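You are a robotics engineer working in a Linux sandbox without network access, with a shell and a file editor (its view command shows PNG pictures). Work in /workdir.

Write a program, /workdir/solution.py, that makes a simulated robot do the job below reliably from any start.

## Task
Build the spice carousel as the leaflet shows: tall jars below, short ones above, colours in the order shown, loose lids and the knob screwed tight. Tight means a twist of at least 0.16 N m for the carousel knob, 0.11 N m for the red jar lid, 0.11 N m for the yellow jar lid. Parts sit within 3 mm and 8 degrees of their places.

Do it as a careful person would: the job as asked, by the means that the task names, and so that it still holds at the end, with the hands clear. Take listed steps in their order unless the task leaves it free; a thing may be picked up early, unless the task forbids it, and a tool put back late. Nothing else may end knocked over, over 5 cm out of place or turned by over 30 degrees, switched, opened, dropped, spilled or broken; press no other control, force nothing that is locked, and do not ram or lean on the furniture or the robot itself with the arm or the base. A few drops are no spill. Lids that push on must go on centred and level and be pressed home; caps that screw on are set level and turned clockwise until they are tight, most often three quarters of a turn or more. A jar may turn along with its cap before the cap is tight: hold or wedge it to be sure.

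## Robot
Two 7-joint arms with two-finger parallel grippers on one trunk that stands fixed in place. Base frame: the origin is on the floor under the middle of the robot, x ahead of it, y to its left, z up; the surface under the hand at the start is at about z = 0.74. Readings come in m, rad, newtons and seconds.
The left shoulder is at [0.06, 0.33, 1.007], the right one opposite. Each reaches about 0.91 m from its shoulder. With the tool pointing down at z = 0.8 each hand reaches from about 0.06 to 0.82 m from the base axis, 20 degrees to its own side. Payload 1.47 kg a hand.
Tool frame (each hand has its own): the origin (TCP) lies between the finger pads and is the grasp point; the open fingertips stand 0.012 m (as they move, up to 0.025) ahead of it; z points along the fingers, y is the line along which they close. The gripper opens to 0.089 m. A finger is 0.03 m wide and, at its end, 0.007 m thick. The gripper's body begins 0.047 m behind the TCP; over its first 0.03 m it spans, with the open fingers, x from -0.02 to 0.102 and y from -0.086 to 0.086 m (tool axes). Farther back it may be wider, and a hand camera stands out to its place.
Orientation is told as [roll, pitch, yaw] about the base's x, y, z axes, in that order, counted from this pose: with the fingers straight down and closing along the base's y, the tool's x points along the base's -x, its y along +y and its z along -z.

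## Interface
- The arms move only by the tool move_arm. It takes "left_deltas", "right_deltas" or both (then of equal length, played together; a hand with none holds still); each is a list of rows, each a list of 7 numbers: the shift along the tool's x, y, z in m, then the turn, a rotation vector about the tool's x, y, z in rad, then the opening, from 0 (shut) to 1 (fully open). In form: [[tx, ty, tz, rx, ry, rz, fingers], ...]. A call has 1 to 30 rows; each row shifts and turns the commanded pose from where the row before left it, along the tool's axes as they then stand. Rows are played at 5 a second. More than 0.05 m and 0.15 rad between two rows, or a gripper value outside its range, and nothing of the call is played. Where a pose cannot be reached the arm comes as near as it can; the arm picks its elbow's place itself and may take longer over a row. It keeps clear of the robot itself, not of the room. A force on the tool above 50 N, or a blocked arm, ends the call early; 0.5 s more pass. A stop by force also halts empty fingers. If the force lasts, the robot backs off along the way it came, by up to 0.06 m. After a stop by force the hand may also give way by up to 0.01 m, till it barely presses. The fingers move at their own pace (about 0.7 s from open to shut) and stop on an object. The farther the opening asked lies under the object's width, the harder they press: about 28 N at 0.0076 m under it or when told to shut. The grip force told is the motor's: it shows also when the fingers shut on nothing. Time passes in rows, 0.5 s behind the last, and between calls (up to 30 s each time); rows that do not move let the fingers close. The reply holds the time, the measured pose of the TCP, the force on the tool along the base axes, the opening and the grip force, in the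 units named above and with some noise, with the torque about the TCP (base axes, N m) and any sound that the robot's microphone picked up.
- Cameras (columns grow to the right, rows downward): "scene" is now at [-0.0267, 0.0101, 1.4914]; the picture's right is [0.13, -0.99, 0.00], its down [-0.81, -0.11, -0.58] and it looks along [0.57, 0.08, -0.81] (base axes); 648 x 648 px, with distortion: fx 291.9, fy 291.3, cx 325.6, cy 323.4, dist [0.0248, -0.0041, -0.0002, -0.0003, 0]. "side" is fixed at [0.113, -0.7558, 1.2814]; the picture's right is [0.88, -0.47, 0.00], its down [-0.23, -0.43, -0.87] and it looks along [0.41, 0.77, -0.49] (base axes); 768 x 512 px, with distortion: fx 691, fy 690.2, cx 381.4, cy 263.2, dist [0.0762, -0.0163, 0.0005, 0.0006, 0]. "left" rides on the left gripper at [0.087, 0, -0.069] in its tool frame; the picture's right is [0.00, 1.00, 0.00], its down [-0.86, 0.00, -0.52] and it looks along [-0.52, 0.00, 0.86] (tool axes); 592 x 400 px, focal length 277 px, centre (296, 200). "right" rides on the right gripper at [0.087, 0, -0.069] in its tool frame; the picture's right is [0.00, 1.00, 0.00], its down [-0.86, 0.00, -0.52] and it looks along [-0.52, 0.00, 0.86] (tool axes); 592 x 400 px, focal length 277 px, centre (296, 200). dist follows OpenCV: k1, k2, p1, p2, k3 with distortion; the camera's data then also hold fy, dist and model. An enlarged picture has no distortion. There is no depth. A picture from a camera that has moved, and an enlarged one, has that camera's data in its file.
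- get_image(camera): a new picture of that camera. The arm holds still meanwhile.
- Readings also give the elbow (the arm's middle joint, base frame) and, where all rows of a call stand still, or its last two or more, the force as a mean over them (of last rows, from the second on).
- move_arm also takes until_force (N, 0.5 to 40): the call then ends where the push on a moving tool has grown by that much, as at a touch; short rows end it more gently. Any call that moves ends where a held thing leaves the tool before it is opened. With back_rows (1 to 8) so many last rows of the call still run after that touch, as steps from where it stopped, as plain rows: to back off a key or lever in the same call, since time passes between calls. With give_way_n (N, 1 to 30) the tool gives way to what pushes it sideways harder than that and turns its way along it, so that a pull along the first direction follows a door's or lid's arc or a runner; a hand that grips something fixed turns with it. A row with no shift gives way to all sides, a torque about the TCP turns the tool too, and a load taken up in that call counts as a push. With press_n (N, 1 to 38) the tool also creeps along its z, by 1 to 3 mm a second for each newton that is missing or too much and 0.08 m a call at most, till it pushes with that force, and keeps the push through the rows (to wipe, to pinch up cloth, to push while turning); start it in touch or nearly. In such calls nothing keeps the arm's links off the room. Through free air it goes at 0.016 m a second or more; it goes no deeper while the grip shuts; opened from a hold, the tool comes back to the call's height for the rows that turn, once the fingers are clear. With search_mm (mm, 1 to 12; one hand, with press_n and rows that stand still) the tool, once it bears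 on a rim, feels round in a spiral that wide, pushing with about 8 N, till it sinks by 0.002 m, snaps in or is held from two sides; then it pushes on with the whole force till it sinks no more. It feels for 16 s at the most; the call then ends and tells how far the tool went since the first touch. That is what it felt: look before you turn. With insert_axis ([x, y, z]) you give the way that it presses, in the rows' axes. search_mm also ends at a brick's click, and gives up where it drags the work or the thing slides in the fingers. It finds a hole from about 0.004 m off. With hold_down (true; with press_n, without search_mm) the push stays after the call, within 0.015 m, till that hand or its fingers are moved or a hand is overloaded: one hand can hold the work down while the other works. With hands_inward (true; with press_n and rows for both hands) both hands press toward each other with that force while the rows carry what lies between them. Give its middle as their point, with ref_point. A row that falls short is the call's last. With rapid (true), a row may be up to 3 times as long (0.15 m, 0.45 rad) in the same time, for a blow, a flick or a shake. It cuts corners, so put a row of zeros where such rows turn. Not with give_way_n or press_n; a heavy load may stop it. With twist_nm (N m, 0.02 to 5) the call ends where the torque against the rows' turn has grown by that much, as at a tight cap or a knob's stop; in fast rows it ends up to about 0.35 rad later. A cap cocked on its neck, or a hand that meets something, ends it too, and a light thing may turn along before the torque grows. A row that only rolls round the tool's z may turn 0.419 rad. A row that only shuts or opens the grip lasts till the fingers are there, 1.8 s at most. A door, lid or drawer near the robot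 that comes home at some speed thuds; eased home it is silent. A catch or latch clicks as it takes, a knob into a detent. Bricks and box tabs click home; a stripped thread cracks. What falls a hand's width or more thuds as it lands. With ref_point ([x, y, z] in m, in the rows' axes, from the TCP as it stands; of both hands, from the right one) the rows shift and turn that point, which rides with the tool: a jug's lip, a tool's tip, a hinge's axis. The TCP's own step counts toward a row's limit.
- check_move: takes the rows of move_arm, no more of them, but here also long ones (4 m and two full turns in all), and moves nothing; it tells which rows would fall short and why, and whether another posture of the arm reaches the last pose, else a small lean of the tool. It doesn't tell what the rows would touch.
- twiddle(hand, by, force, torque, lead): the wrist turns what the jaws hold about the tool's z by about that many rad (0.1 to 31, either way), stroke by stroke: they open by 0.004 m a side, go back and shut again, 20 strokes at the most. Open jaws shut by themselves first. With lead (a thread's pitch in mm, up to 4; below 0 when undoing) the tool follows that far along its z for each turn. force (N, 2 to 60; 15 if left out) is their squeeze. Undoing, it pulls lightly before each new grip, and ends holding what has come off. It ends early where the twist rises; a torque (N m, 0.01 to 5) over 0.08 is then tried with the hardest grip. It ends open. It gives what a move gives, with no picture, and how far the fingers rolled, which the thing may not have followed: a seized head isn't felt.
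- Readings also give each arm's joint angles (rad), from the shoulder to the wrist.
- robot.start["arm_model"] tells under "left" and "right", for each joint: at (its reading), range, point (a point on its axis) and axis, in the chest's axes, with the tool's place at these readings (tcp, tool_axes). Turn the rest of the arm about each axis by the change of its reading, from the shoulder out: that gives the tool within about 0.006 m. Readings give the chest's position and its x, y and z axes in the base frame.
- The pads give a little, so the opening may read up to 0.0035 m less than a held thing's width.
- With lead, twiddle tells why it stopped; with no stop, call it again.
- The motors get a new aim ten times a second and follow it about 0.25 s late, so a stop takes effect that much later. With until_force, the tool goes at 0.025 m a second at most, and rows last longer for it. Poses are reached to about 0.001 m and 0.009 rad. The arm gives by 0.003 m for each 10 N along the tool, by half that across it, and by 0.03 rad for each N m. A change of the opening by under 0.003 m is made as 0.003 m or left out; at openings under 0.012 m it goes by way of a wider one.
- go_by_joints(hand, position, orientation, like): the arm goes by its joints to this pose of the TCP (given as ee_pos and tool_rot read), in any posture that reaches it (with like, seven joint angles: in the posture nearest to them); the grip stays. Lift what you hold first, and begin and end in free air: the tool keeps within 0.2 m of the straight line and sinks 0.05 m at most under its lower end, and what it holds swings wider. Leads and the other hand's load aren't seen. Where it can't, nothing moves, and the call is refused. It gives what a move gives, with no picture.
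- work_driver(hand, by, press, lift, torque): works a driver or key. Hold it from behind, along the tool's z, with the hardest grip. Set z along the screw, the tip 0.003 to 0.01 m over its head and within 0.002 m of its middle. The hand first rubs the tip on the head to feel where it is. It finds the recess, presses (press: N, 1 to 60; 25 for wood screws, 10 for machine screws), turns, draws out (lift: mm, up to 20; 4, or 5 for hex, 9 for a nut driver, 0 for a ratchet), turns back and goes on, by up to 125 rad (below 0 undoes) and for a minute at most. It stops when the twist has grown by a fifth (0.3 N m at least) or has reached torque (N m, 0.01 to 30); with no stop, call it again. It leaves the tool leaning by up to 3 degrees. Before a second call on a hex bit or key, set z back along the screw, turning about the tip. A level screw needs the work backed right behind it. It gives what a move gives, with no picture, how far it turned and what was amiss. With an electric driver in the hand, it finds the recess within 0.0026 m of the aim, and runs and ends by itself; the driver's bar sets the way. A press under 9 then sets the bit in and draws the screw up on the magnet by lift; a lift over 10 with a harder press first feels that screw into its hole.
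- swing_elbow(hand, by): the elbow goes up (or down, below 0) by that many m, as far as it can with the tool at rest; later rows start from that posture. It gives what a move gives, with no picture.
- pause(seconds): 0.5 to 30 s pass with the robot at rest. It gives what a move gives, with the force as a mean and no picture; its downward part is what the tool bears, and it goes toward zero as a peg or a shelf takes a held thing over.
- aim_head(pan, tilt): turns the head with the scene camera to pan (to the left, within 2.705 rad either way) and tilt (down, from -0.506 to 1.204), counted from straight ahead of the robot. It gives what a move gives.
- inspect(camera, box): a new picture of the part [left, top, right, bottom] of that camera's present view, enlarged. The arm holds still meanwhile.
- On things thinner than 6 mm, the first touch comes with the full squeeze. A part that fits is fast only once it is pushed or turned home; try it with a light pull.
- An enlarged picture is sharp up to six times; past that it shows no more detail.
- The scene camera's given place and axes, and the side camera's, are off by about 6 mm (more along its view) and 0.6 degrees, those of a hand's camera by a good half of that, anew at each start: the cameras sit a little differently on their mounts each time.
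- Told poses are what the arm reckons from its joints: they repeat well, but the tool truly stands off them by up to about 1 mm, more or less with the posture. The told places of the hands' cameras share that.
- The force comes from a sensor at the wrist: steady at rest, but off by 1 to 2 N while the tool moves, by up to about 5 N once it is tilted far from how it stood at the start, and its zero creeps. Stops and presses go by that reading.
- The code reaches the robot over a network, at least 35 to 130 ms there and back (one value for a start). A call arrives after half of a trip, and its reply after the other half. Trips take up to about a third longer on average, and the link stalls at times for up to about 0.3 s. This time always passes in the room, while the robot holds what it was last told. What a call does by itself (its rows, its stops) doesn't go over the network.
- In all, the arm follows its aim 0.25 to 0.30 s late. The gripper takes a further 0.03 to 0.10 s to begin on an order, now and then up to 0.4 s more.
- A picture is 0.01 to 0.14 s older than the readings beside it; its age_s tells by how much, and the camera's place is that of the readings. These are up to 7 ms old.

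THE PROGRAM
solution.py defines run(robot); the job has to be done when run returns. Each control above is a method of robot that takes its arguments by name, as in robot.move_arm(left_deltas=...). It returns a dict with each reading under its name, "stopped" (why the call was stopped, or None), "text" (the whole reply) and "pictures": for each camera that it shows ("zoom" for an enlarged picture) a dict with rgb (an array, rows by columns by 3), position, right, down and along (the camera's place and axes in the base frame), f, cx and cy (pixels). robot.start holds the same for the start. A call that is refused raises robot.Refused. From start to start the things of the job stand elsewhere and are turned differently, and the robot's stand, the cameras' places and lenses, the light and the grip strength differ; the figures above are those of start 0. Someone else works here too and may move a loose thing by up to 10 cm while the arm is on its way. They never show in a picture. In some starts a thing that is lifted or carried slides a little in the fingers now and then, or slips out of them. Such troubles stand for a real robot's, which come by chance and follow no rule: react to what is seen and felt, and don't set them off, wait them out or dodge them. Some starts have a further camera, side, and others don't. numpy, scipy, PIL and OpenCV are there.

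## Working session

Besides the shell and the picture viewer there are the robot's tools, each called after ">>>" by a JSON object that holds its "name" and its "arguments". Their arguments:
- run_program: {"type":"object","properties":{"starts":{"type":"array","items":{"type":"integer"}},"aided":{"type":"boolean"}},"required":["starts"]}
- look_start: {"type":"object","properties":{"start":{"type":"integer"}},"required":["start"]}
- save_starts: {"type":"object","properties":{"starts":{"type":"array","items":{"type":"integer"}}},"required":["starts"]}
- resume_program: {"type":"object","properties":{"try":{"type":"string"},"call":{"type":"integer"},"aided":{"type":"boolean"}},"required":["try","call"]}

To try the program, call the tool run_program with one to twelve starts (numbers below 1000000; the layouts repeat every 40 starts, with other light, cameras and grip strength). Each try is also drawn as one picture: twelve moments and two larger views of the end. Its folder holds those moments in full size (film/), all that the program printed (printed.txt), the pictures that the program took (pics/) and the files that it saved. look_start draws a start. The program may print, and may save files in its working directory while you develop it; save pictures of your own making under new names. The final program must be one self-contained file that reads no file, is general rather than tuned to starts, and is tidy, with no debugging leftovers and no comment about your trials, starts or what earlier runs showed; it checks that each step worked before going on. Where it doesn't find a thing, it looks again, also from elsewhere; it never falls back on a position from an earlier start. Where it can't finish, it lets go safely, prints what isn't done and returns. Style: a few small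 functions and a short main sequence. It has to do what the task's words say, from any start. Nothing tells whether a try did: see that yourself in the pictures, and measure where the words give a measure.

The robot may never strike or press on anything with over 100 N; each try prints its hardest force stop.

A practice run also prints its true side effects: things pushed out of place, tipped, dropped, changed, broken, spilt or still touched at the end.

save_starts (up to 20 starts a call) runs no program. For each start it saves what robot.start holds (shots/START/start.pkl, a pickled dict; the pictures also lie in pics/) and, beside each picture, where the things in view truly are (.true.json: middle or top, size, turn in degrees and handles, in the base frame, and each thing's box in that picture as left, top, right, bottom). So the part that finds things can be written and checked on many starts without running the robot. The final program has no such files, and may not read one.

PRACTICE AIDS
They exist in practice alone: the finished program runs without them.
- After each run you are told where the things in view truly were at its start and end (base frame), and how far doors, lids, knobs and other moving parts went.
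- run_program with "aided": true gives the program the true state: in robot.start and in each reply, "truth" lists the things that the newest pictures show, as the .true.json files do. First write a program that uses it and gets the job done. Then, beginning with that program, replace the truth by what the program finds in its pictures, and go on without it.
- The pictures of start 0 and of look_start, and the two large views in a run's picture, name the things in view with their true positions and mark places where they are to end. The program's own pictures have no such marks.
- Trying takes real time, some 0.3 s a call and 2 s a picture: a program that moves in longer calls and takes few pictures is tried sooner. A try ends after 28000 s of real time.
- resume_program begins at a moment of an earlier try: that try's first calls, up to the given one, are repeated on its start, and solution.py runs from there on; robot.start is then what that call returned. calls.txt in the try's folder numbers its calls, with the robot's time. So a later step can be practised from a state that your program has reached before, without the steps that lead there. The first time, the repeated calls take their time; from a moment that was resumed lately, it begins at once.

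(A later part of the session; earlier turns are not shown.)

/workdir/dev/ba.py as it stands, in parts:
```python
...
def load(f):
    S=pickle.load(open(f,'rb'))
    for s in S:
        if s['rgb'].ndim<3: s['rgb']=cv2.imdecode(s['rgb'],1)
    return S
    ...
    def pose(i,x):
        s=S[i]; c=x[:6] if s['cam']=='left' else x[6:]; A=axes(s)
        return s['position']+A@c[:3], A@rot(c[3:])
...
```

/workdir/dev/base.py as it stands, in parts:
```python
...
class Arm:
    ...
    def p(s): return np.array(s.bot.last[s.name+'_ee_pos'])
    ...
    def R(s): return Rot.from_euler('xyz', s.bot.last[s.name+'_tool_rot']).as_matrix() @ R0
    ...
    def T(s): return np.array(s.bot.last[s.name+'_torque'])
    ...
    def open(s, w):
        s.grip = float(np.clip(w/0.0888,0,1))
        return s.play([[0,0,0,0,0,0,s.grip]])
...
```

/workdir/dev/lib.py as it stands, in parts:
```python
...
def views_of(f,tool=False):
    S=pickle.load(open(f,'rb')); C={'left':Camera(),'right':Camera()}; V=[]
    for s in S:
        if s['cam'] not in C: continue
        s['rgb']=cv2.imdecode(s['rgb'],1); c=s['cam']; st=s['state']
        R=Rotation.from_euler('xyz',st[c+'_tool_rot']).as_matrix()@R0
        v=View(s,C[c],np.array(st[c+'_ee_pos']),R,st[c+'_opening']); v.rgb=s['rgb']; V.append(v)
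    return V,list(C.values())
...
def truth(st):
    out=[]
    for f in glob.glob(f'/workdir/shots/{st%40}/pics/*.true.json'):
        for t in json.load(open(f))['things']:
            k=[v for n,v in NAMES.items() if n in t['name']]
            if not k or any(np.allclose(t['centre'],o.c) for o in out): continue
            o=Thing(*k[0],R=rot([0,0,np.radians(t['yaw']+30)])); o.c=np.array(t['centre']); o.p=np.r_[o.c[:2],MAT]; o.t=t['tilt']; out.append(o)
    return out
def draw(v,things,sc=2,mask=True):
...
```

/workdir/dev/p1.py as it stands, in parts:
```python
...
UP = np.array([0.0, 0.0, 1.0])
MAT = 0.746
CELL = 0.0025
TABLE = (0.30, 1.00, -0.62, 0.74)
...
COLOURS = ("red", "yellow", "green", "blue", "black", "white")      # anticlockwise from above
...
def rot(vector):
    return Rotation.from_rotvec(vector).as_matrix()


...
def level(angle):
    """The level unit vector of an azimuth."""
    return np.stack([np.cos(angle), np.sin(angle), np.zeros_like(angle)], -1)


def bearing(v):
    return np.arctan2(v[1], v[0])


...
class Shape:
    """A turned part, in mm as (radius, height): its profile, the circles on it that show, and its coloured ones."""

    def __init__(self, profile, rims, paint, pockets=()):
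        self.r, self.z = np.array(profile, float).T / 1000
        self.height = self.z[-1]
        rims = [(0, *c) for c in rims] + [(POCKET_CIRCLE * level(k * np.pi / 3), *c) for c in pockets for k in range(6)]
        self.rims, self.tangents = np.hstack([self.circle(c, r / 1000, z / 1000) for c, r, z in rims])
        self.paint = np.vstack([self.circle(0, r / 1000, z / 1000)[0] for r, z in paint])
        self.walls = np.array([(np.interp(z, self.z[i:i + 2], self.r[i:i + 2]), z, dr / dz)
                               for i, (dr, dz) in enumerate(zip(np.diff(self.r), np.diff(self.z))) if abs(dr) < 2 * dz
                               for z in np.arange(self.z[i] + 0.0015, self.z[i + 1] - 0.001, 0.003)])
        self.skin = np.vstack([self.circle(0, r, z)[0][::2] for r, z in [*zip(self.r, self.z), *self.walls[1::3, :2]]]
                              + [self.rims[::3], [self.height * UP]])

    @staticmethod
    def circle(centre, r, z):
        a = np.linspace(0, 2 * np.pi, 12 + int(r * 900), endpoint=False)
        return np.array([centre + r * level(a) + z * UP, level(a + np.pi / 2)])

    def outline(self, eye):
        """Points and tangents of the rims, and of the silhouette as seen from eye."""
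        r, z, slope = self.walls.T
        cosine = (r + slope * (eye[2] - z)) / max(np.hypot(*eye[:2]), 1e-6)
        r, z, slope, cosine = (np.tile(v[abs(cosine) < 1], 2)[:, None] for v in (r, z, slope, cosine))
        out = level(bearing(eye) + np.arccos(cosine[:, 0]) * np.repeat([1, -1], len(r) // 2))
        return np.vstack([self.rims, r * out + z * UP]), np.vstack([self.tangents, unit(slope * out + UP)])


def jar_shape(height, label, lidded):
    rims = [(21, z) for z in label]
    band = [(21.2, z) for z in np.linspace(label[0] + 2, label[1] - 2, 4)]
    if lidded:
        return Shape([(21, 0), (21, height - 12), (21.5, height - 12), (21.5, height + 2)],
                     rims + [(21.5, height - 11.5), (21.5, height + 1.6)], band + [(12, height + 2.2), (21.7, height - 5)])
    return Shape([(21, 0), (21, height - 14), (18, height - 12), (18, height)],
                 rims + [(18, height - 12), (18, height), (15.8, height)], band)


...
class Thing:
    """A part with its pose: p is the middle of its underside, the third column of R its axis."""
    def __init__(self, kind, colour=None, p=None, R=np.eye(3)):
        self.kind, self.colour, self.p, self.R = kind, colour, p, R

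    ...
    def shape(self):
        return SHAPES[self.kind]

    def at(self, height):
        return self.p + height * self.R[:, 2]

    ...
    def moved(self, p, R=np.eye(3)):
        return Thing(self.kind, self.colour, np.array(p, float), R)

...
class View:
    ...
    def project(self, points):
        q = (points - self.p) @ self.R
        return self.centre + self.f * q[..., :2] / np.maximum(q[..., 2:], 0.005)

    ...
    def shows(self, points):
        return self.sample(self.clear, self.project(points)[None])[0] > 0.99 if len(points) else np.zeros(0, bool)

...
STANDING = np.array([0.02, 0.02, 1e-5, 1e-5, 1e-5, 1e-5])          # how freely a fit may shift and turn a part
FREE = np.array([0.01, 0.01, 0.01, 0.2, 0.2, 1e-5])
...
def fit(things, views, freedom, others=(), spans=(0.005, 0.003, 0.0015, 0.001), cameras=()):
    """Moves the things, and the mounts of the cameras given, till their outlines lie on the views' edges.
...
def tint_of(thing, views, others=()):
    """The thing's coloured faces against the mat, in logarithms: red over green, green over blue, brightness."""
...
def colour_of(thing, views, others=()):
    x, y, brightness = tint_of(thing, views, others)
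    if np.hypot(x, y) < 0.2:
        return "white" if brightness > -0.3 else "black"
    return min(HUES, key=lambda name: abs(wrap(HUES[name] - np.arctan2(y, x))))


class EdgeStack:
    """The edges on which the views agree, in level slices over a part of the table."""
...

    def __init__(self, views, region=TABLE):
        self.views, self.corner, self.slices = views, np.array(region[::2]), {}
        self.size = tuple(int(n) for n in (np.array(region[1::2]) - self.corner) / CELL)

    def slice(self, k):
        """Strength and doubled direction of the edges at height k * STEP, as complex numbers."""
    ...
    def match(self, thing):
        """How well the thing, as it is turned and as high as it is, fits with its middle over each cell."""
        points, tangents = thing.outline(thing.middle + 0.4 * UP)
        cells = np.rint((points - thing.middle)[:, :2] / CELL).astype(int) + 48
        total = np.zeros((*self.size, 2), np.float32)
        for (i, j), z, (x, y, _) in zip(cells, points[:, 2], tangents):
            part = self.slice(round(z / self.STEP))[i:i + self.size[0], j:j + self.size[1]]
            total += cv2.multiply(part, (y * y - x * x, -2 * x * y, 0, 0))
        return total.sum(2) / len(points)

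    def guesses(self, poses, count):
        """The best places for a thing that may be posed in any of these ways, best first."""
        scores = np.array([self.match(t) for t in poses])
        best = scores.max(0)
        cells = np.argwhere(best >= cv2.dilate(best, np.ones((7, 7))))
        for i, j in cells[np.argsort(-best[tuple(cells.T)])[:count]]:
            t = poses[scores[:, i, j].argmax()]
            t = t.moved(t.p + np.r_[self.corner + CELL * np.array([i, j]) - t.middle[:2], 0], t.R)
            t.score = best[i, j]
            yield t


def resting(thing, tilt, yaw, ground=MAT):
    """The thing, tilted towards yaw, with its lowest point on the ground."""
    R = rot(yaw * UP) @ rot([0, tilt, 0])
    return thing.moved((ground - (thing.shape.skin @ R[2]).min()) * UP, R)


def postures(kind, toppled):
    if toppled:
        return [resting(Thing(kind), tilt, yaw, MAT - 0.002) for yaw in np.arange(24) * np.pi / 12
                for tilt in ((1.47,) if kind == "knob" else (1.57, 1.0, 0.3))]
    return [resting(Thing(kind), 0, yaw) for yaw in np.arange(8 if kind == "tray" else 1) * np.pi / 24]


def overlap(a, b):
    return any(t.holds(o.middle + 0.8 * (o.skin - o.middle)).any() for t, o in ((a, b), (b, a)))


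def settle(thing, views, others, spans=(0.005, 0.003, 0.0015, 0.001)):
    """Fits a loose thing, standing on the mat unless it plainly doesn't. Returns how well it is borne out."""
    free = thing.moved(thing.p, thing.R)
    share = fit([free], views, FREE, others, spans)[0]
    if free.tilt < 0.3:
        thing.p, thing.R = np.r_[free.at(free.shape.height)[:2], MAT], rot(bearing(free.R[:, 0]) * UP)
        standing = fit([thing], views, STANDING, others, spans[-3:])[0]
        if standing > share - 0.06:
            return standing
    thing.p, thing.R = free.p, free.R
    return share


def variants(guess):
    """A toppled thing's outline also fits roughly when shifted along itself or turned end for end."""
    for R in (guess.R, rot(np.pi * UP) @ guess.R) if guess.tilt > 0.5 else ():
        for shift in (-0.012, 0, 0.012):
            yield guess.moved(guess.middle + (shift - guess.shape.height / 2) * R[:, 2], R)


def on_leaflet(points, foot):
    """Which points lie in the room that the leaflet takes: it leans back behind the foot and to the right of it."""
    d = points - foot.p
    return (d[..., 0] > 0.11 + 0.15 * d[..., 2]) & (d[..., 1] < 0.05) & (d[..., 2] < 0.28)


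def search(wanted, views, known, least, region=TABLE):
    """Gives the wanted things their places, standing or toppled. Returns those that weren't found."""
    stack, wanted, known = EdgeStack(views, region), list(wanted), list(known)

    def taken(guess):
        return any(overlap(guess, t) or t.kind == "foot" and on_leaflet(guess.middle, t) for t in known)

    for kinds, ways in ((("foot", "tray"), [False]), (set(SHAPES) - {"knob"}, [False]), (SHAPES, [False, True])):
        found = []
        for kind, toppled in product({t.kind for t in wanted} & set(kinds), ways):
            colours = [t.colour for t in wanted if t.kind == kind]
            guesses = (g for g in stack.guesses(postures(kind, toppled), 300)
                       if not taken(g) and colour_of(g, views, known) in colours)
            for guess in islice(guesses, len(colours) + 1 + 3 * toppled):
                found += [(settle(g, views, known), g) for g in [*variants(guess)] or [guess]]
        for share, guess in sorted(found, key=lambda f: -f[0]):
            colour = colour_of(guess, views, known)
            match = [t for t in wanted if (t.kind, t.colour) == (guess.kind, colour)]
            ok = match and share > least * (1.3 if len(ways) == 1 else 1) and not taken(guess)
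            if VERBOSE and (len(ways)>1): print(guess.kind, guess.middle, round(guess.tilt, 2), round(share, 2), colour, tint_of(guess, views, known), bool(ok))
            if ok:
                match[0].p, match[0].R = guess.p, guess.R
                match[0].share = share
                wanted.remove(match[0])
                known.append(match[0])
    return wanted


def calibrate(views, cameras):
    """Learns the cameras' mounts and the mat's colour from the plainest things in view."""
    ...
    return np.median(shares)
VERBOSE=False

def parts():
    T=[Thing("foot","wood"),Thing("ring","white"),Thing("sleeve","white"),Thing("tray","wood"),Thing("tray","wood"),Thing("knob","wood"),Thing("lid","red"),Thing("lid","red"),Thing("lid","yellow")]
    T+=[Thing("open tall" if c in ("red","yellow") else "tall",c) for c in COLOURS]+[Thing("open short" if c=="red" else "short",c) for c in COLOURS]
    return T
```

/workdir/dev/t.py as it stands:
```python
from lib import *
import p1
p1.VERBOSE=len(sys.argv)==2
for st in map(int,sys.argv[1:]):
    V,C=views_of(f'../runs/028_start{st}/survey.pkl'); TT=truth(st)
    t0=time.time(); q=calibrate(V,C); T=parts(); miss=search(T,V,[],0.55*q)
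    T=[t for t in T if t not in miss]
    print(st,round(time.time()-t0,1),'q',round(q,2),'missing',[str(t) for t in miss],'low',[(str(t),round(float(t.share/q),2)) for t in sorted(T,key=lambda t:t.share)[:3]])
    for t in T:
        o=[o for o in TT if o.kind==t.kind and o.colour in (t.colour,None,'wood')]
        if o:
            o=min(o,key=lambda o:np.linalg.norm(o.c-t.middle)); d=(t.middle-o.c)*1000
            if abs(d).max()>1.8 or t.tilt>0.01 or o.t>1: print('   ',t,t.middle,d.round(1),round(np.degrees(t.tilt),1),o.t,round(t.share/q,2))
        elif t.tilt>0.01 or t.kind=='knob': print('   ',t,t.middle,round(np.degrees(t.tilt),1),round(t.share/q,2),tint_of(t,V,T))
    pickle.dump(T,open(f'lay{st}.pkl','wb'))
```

```bash
cd /workdir/dev; cat > t2.py <<'E'
from lib import *
ims=[]
for st,col in ((3,'white'),(31,'black'),(33,'black')):
    V,C=views_of(f'../runs/028_start{st}/survey.pkl'); calibrate(V,C); T=[t for t in pickle.load(open(f'lay{st}.pkl','rb')) if (t.kind,t.colour)!=('tall',col)]
    o=[o for o in truth(st) if (o.kind,o.colour)==('tall',col)][0]
    E=EdgeStack(V); n=0
    for i,g in enumerate(E.guesses(postures('tall',True),300)):
        if any(overlap(g,t) for t in T) or on_leaflet(g.middle,T[0]): continue
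        c=colour_of(g,V,T); d=np.linalg.norm(g.middle-o.c); n+=c==col
        if d<0.035 or (c==col and n<5): print(st,i,n,g.middle,g.R[:,2].round(2),round(float(g.score),2),c,tint_of(g,V,T),round(d*1000))
    row=[]
    for v in V:
        u=v.project(o.c).astype(int)
        if v.shows(o.c[None])[0] and (u>40).all() and (u<[550,360]).all(): row.append(draw(v,[],3)[u[1]*3-120:u[1]*3+120,u[0]*3-120:u[0]*3+120])
    ims.append(np.hstack((row+[row[0]*0]*6)[:6]))
cv2.imwrite('a.png',np.vstack(ims))
E
python3 t2.py
```

```text
3 10 1 [0.43  0.533 0.765] [-0. -1.  0.] 0.23 white [0.095 0.167 0.063] 15
3 13 2 [0.43  0.55  0.765] [-0. -1.  0.] 0.22 white [0.077 0.133 0.208] 16
3 22 3 [0.43  0.517 0.765] [-0. -1.  0.] 0.2 white [0.05  0.066 0.08 ] 27
3 38 4 [0.405 0.618 0.765] [-1.  0.  0.] 0.18 white [ 0.16  -0.045  0.25 ] 82
3 50 5 [0.43  0.565 0.765] [0. 1. 0.] 0.17 white [0.076 0.085 0.282] 27
3 85 8 [0.42  0.563 0.765] [-0.26  0.97  0.  ] 0.15 white [0.052 0.034 0.284] 28
3 155 19 [0.443 0.565 0.784] [ 0.73 -0.42  0.54] 0.13 white [0.087 0.127 0.024] 27
31 19 1 [0.542 0.638 0.765] [1. 0. 0.] 0.2 black [ 0.067 -0.012 -0.606] 129
31 29 2 [0.647 0.622 0.765] [1. 0. 0.] 0.18 black [ 0.161  0.117 -0.635] 130
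31 33 3 [0.61  0.628 0.765] [-0.97  0.26  0.  ] 0.18 black [ 0.15   0.048 -0.681] 119
31 42 4 [0.482 0.638 0.765] [-1.  0.  0.] 0.17 black [ 0.05  -0.018 -0.45 ] 156
31 56 6 [0.57  0.543 0.765] [-0.26  0.97  0.  ] 0.17 black [ 0.02  -0.052 -0.37 ] 31
31 68 7 [0.578 0.525 0.765] [0. 1. 0.] 0.16 black [ 0.046 -0.008 -0.382] 13
31 74 8 [0.575 0.51  0.765] [0. 1. 0.] 0.16 black [ 0.044 -0.013 -0.65 ] 6
31 121 11 [0.55  0.495 0.765] [1. 0. 0.] 0.14 black [ 0.026 -0.01  -0.405] 33
31 130 12 [0.575 0.495 0.765] [-0. -1.  0.] 0.14 black [ 0.078  0.032 -0.646] 19
31 148 13 [0.575 0.485 0.765] [-0. -1.  0.] 0.14 black [ 0.1    0.074 -0.52 ] 28
31 226 17 [0.56  0.527 0.765] [0. 1. 0.] 0.12 black [ 0.004 -0.057 -0.341] 23
33 9 1 [0.493 0.685 0.765] [1. 0. 0.] 0.23 black [ 0.093  0.02  -0.75 ] 151
33 10 2 [0.478 0.685 0.765] [1. 0. 0.] 0.23 black [ 0.131  0.023 -0.784] 155
33 18 3 [0.475 0.583 0.79 ] [-0.21  0.21  0.96] 0.21 black [ 0.127  0.024 -0.497] 78
33 19 4 [0.435 0.685 0.765] [-1.  0.  0.] 0.2 black [ 0.082 -0.015 -0.695] 175
33 39 6 [0.532 0.537 0.765] [0. 1. 0.] 0.18 black [ 0.046 -0.018 -0.689] 5
33 41 7 [0.532 0.523 0.765] [-0. -1.  0.] 0.17 black [ 0.072  0.031 -0.696] 18
33 52 9 [0.535 0.55  0.765] [0. 1. 0.] 0.17 black [ 0.037 -0.028 -0.454] 11
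33 79 10 [0.535 0.57  0.765] [0. 1. 0.] 0.16 black [ 0.041 -0.034 -0.497] 30
```

View /workdir/dev/a.png

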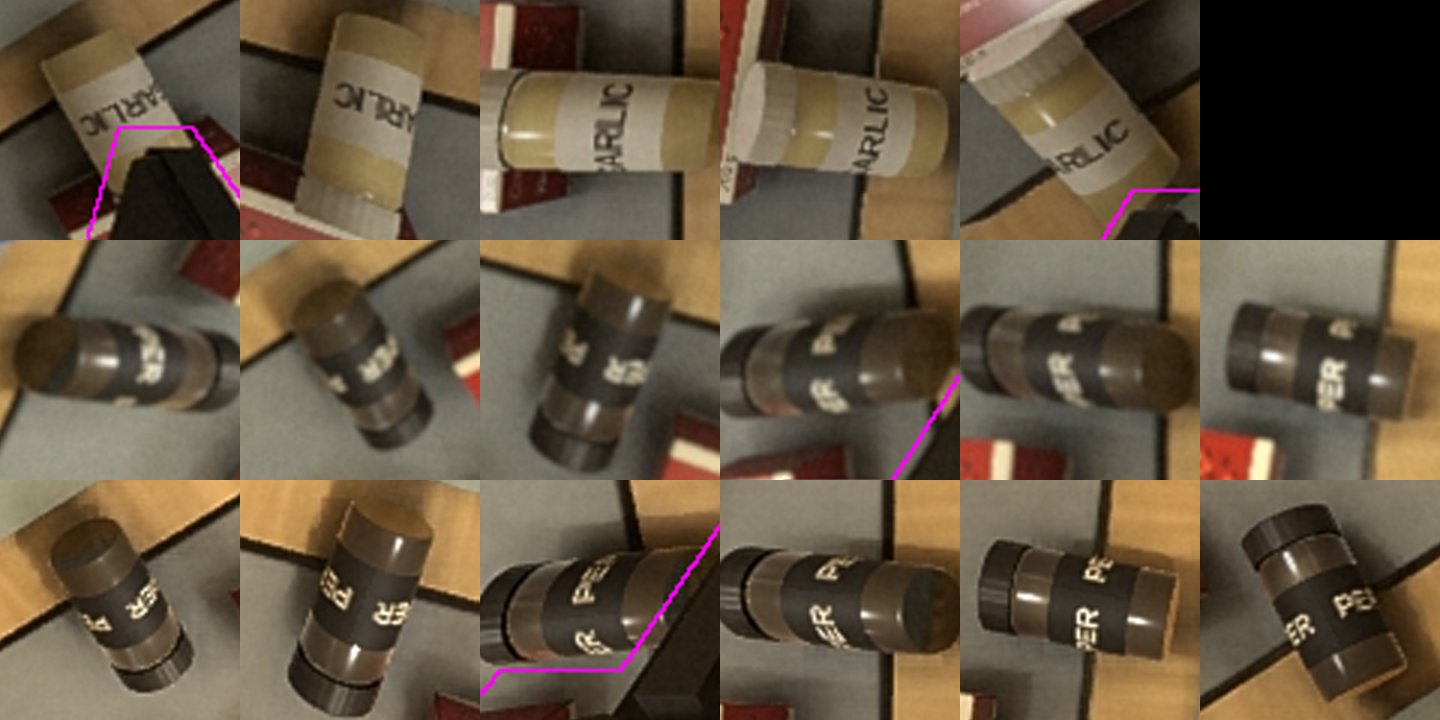

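```bash
cd /workdir/dev; python3 - <<'E'
s=open('p1.py').read()
a=s.index('        cells = np.rint((points'); b=s.index('    def guesses(self')
s=s[:a]+'''        cells = np.rint((points - thing.middle)[:, :2] / CELL).astype(int) + 48
        sides = 2 * (abs(tangents @ thing.R[:, 2]) > 0.7) + ((points - thing.middle) @ thing.R[:, 1] > 0)
        total = np.zeros((4, *self.size, 2), np.float32)
        for (i, j), z, (x, y, _), side in zip(cells, points[:, 2], tangents, sides):
            part = self.slice(round(z / self.STEP))[i:i + self.size[0], j:j + self.size[1]]
            total[side] += cv2.multiply(part, (y * y - x * x, -2 * x * y, 0, 0))
        return np.mean([np.sqrt(np.maximum(total[k, ..., 0] + total[k, ..., 1], 0) / np.sum(sides == k)) for k in set(sides)], 0) ** 2

'''+s[b:]
s=s.replace("    rims = [(21, z) for z in label]\n","    rims = [(21, z) for z in (0.5, *label)]\n")
open('p1.py','w').write(s)
E
python3 t2.py
```

```text
3 0 1 [0.43  0.55  0.765] [0. 1. 0.] 0.21 white [0.047 0.057 0.252] 16
3 1 2 [0.43  0.533 0.765] [-0. -1.  0.] 0.21 white [0.096 0.167 0.065] 15
3 4 3 [0.43  0.517 0.765] [-0. -1.  0.] 0.17 white [0.051 0.065 0.077] 27
3 13 4 [0.43  0.565 0.765] [-0. -1.  0.] 0.16 white [0.067 0.079 0.252] 27
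3 105 10 [0.455 0.555 0.784] [-0.6  -0.6   0.54] 0.11 white [ 0.091  0.123 -0.175] 28
31 17 1 [0.525 0.638 0.765] [1. 0. 0.] 0.16 black [ 0.076 -0.007 -0.611] 135
31 19 2 [0.512 0.638 0.765] [1. 0. 0.] 0.16 black [ 0.07  -0.011 -0.598] 140
31 26 3 [0.575 0.51  0.765] [0. 1. 0.] 0.15 black [ 0.044 -0.013 -0.647] 6
31 27 4 [0.49  0.525 0.765] [-1.  0.  0.] 0.15 black [ 0.055  0.034 -0.36 ] 88
31 32 5 [0.573 0.52  0.784] [-0.22 -0.81  0.54] 0.15 black [ 0.043 -0.018 -0.562] 25
31 34 6 [0.57  0.543 0.765] [-0.26  0.97  0.  ] 0.14 black [ 0.019 -0.052 -0.368] 31
31 159 8 [0.575 0.487 0.765] [0. 1. 0.] 0.11 black [ 0.109  0.066 -0.651] 26
31 211 9 [0.595 0.52  0.784] [ 0.42 -0.73  0.54] 0.1 white [ 0.005 -0.045 -0.253] 30
33 1 1 [0.468 0.685 0.765] [1. 0. 0.] 0.18 black [ 0.134  0.017 -0.773] 159
33 9 2 [0.532 0.537 0.765] [0. 1. 0.] 0.16 black [ 0.046 -0.018 -0.688] 5
33 33 3 [0.532 0.523 0.765] [-0. -1.  0.] 0.14 black [ 0.073  0.03  -0.691] 18
33 43 4 [0.44  0.575 0.765] [-1.  0.  0.] 0.14 black [ 0.027 -0.029 -0.344] 99
33 55 5 [0.535 0.555 0.765] [-0. -1.  0.] 0.14 black [ 0.06  -0.001 -0.639] 16
33 69 6 [0.535 0.57  0.765] [0. 1. 0.] 0.13 black [ 0.041 -0.033 -0.494] 30
```

```bash
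cd /workdir/dev; python3 - <<'E'
s=open('p1.py').read()
a=s.index('def variants('); b=s.index('def on_leaflet(')
s=s[:a]+'''def variants(guess):
    """A toppled thing's outline also fits roughly when it is raised, shifted along itself or turned end for end."""
    yaw = bearing(guess.R[:, 2])
    for turn, tilt, shift in product((0, np.pi), {guess.tilt, 1.0}, (-0.008, 0.008)) if guess.tilt > 0.5 else ():
        other = resting(guess, tilt, yaw + turn, MAT - 0.004)
        yield other.moved(other.p + (guess.middle - other.middle) * [1, 1, 0] + shift * level(yaw), other.R)


'''+s[b:]
s=s.replace("for g in [*variants(guess)] or [guess]]","for g in [*variants(guess), guess]]").replace("len(colours) + 1 + 3 * toppled","len(colours) + 1 + 4 * toppled")
s=s.replace("def settle(thing, views, others, spans=(0.005, 0.003, 0.0015, 0.001)):","def settle(thing, views, others, spans=(0.007, 0.004, 0.002, 0.001)):")
open('p1.py','w').write(s)
E
export OMP_NUM_THREADS=1; (python3 t.py 0 3 4 13 14 24 > o1.txt &  python3 t.py 29 31 33 34 36 > o2.txt; wait); cat o1.txt o2.txt | grep -v "^    knob"
```

```text
0 13.3 q 0.76 missing [] low [('short jar (yellow)', 0.81), ('short jar (white)', 0.82), ('open short jar (red)', 0.84)]
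3 21.2 q 0.77 missing [] low [('short jar (blue)', 0.82), ('sleeve', 0.89), ('short jar (white)', 0.89)]
    tall jar (white) [0.432 0.541 0.778] [0.3 0.1 0.3] 60.7 61 1.08
    short jar (blue) [ 0.488 -0.402  0.77 ] [-0.1 -2.2 -1.5] 6.9 12 0.82
4 14.3 q 0.64 missing [] low [('open short jar (red)', 0.83), ('sleeve', 0.89), ('short jar (blue)', 0.92)]
    tray [ 0.729 -0.245  0.761] [-2.1  0.5  0. ] 0.0 0 0.99
    open short jar (red) [ 0.609 -0.476  0.771] [-2.1  0.8  0.7] 13.6 15 0.83
    short jar (blue) [ 0.637 -0.382  0.773] [-2.1  0.8 -0. ] 0.0 0 0.92
13 19.2 q 0.78 missing [] low [('foot', 0.92), ('short jar (yellow)', 0.92), ('sleeve', 0.92)]
    tall jar (green) [0.582 0.446 0.778] [ 1.1 -0.  -1. ] 58.0 59 1.06
14 13.3 q 0.75 missing [] low [('sleeve', 0.86), ('foot', 0.92), ('short jar (yellow)', 0.93)]
    short jar (blue) [ 0.664 -0.394  0.771] [-0.1 -0.9  0.8] 8.6 10 1.04
24 24.0 q 0.78 missing [] low [('sleeve', 0.82), ('short jar (blue)', 0.89), ('short jar (yellow)', 0.92)]
    tall jar (black) [0.645 0.619 0.762] [ 0.8 -0.2  0.6] 90.5 90 0.92
29 26.3 q 0.78 missing [] low [('short jar (blue)', 0.71), ('sleeve', 0.85), ('knob', 0.88)]
    tall jar (green) [0.567 0.5   0.761] [ 0.  -0.6 -0.1] 90.0 90 1.01
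    short jar (blue) [ 0.508 -0.452  0.769] [ 0.1 -1.  -1.9] 3.9 15 0.71
31 21.9 q 0.69 missing [] low [('sleeve', 0.74), ('open short jar (red)', 0.75), ('knob', 0.84)]
    tall jar (black) [0.577 0.513 0.761] [0.2 0.1 0.5] 90.5 90 0.95
    open short jar (red) [ 0.568 -0.37   0.772] [-0.  -2.1  0. ] 0.0 0 0.75
33 21.9 q 0.77 missing [] low [('short jar (blue)', 0.89), ('tall jar (white)', 0.93), ('short jar (yellow)', 0.95)]
    tall jar (black) [0.534 0.539 0.761] [ 0.7 -0.8 -0.2] 90.2 90 1.01
34 23.2 q 0.81 missing [] low [('foot', 0.87), ('knob', 0.89), ('tall jar (white)', 0.9)]
    open tall jar (red) [0.61  0.588 0.76 ] [-0.4 -0.1 -0.8] 88.7 90 0.93
36 19.0 q 0.79 missing [] low [('short jar (white)', 0.77), ('sleeve', 0.92), ('foot', 0.93)]
    tall jar (green) [0.556 0.501 0.779] [ 0.6 -0.1 -0.9] 55.5 56 1.01
    short jar (white) [ 0.53  -0.447  0.771] 4.2 0.77 [-0.003 -0.032  0.413]
```

```bash
cd /workdir
cd dev; python3 - <<'E'
s=open('p1.py').read()
a=s.index('        self.skin = np.vstack([self.circle(0, r, z)'); b=s.index('    @staticmethod')
s=s[:a]+'''        steps = np.r_[0, np.cumsum(np.hypot(np.diff(self.r), np.diff(self.z)))]
        along = np.unique(np.r_[steps, np.arange(0, steps[-1], 0.009)])
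        skin = [*zip(np.interp(along, steps, self.r), np.interp(along, steps, self.z)), (self.r[-1] / 2, self.height)]
        self.skin = np.vstack([self.circle(0, r, z)[0][::2] for r, z in skin] + [self.rims[::3]])

'''+s[b:]
s=s[:s.index('VERBOSE=False')]
s=s.replace("            if VERBOSE and (len(ways)>1): print(guess.kind, guess.middle, round(guess.tilt, 2), round(share, 2), colour, tint_of(guess, views, known), bool(ok))\n","")
s=s.replace('''            ok = match and share > least * (1.3 if len(ways) == 1 else 1) and not taken(guess)
            if ok:
''','''            if match and share > least * (1.3 if len(ways) == 1 else 1) and not taken(guess):
''').replace("match[0].share = share\n","match[0].share = share  #D\n").replace("t.score = best[i, j]\n","t.score = best[i, j]  #D\n")
a=s.index('def settle('); b=s.index('def on_leaflet(')
s=s[:a]+'''def settle(thing, views, others, spans=(0.007, 0.004, 0.002, 0.001)):
    """Fits a loose thing, standing on the mat unless it plainly doesn't. Returns how well it is borne out."""
    free = thing.moved(thing.p, thing.R)
    share = fit([free], views, FREE, others, spans)[0]
    if free.tilt < 0.3:
        thing.p, thing.R = np.r_[free.at(free.shape.height)[:2], MAT], rot(bearing(free.R[:, 0]) * UP)
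        standing = fit([thing], views, STANDING, others, spans[-3:])[0]
        if standing > share - 0.06 or free.tilt < 0.05 and abs(free.p[2] - MAT) < 0.004:
            return standing
    thing.p, thing.R = free.p, free.R
    return share


def variants(guess):
    """Other poses whose outline could be mistaken for this one's."""
    if guess.tilt < 0.5:
        top = guess.at(guess.shape.height)
        for other in (resting(guess, 0.22, k * np.pi / 3, MAT - 0.006) for k in range(6) if "short" in guess.kind or "tall" in guess.kind):
            yield other.moved(other.p + (top - other.at(other.shape.height)) * [1, 1, 0], other.R)
        return
    yaw = bearing(guess.R[:, 2])
    for turn, tilt, shift in product((0, np.pi), {guess.tilt, 1.0}, (-0.008, 0.008)):
        other = resting(guess, tilt, yaw + turn, MAT - 0.004)
        yield other.moved(other.p + (guess.middle - other.middle) * [1, 1, 0] + shift * level(yaw), other.R)


def locate(guess, views, others, good):
    """The best fit near a guess, with its share. A share under good has similar poses tried too."""
    first = guess.moved(guess.p, guess.R)
    fits = [(settle(first, views, others), first)]
    if fits[0][0] < good or first.tilt > 0.05:
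        fits += [(settle(v, views, others), v) for v in variants(guess if guess.tilt > 0.5 else first)]
    return max(fits, key=lambda f: f[0] + 0.04 * (f[1].tilt < 0.01))


'''+s[b:]
s=s.replace("found += [(settle(g, views, known), g) for g in [*variants(guess), guess]]","found.append(locate(guess, views, known, 0.9 * typical))")
s=s.replace("def search(wanted, views, known, least, region=TABLE):","def search(wanted, views, known, typical):").replace("EdgeStack(views, region), list(wanted)","EdgeStack(views), list(wanted)")
s=s.replace("share > least * (1.3 if len(ways) == 1 else 1)","share > typical * (0.72 if len(ways) == 1 else 0.62)")
s=s.replace('''    def __init__(self, views, region=TABLE):
        self.views, self.corner, self.slices = views, np.array(region[::2]), {}
        self.size = tuple(int(n) for n in (np.array(region[1::2]) - self.corner) / CELL)
''','''    def __init__(self, views):
        self.views, self.corner, self.slices = views, np.array(TABLE[::2]), {}
        self.size = tuple(int(n) for n in (np.array(TABLE[1::2]) - self.corner) / CELL)
''')
s+='''def leaflet_points(views, foot):
    """The face of the leaflet, whose lower edge is the strongest straight one behind the foot and to its right."""
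    stack = EdgeStack(views)
    i, j = ((foot.p[:2] + [0.1, -0.36] - stack.corner) / CELL).astype(int) + 48
    edge = stack.slice(round(MAT / stack.STEP))[i:i + 24, j:j + 130, 0].mean(1)
    y, z = np.mgrid[-0.48:0.04:0.015, 0:0.28:0.015].reshape(2, -1)
    return foot.p + np.c_[0.095 + CELL * np.argmax(edge > 0.6 * edge.max()) + 0.2 * z, y, z]


'''
open('p1.py','w').write(s)
s=open('lib.py').read()
s+='''
def parts():
    T=[Thing("foot","wood"),Thing("ring","white"),Thing("sleeve","white"),Thing("tray","wood"),Thing("tray","wood"),Thing("knob","wood"),Thing("lid","red"),Thing("lid","red"),Thing("lid","yellow")]
    T+=[Thing("open tall" if c in ("red","yellow") else "tall",c) for c in COLOURS]+[Thing("open short" if c=="red" else "short",c) for c in COLOURS]
    return T
'''
open('lib.py','w').write(s)
s=open('t.py').read()
s=s.replace("0.55*q)","q)").replace("p1.VERBOSE=len(sys.argv)==2\n","").replace("    pickle.dump(T,","    L=leaflet_points(V,T[0]); print('   leaflet',(L[0]-T[0].p).round(3)[0]); pickle.dump(L,open(f'leaf{st}.pkl','wb'))\n    pickle.dump(T,")
open('t.py','w').write(s)
E
export OMP_NUM_THREADS=1; (python3 t.py 0 3 4 13 14 24 > o1.txt &  python3 t.py 29 31 33 34 36 > o2.txt; wait); cat o1.txt o2.txt | grep -v "^    knob" | cut -c1-100
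```

```text
0 17.4 q 0.76 missing [] low [('short jar (yellow)', 0.82), ('short jar (white)', 0.82), ('sleeve', 
   leaflet 0.13
3 26.3 q 0.77 missing [] low [('sleeve', 0.89), ('short jar (white)', 0.9), ('knob', 0.91)]
    tall jar (white) [0.432 0.541 0.778] [0.3 0.1 0.3] 60.7 61 1.08
    short jar (blue) [ 0.488 -0.401  0.77 ] [-0.  -1.  -0.6] 11.0 12 1.02
   leaflet 0.128
4 15.9 q 0.64 missing [] low [('open short jar (red)', 0.83), ('sleeve', 0.89), ('short jar (blue)',
    tray [ 0.729 -0.245  0.761] [-2.1  0.5  0. ] 0.0 0 0.99
    open short jar (red) [ 0.609 -0.476  0.771] [-2.1  0.8  0.7] 13.6 15 0.83
    short jar (blue) [ 0.637 -0.382  0.773] [-2.1  0.8 -0. ] 0.0 0 0.92
   leaflet 0.103
13 22.3 q 0.78 missing [] low [('foot', 0.92), ('short jar (yellow)', 0.92), ('sleeve', 0.92)]
    tall jar (green) [0.582 0.446 0.778] [ 1.1 -0.  -1. ] 58.0 59 1.06
   leaflet 0.125
14 16.8 q 0.75 missing [] low [('sleeve', 0.86), ('foot', 0.92), ('short jar (yellow)', 0.93)]
    short jar (blue) [ 0.664 -0.393  0.771] [-0.2 -0.4  0.9] 9.5 10 1.06
   leaflet 0.108
24 29.1 q 0.78 missing [] low [('sleeve', 0.82), ('short jar (blue)', 0.9), ('short jar (yellow)', 0
    tall jar (black) [0.645 0.619 0.762] [ 0.8 -0.2  0.6] 90.5 90 0.92
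   leaflet 0.137
29 25.0 q 0.78 missing [] low [('short jar (blue)', 0.74), ('sleeve', 0.85), ('knob', 0.88)]
    tall jar (green) [0.567 0.5   0.761] [ 0.  -0.6 -0.1] 90.0 90 1.01
    short jar (blue) [ 0.508 -0.45   0.771] [ 0.4  0.6 -0.2] 6.8 15 0.74
   leaflet 0.125
31 27.6 q 0.69 missing [] low [('sleeve', 0.74), ('open short jar (red)', 0.79), ('knob', 0.84)]
    tall jar (black) [0.577 0.513 0.761] [0.2 0.1 0.5] 90.5 90 0.95
   leaflet 0.125
33 25.8 q 0.77 missing [] low [('short jar (blue)', 0.89), ('tall jar (white)', 0.93), ('short jar (
    tall jar (black) [0.534 0.539 0.761] [ 0.7 -0.8 -0.2] 90.2 90 1.01
   leaflet 0.125
34 28.8 q 0.81 missing [] low [('foot', 0.87), ('knob', 0.89), ('tall jar (white)', 0.9)]
    open tall jar (red) [0.61  0.588 0.76 ] [-0.4 -0.1 -0.8] 88.7 90 0.93
   leaflet 0.133
36 23.7 q 0.79 missing [] low [('short jar (white)', 0.82), ('sleeve', 0.92), ('foot', 0.93)]
    tall jar (green) [0.556 0.501 0.779] [ 0.6 -0.1 -0.9] 55.5 56 1.01
    short jar (white) [ 0.529 -0.446  0.772] 8.1 0.82 [-0.005 -0.036  0.426]
   leaflet 0.128
```

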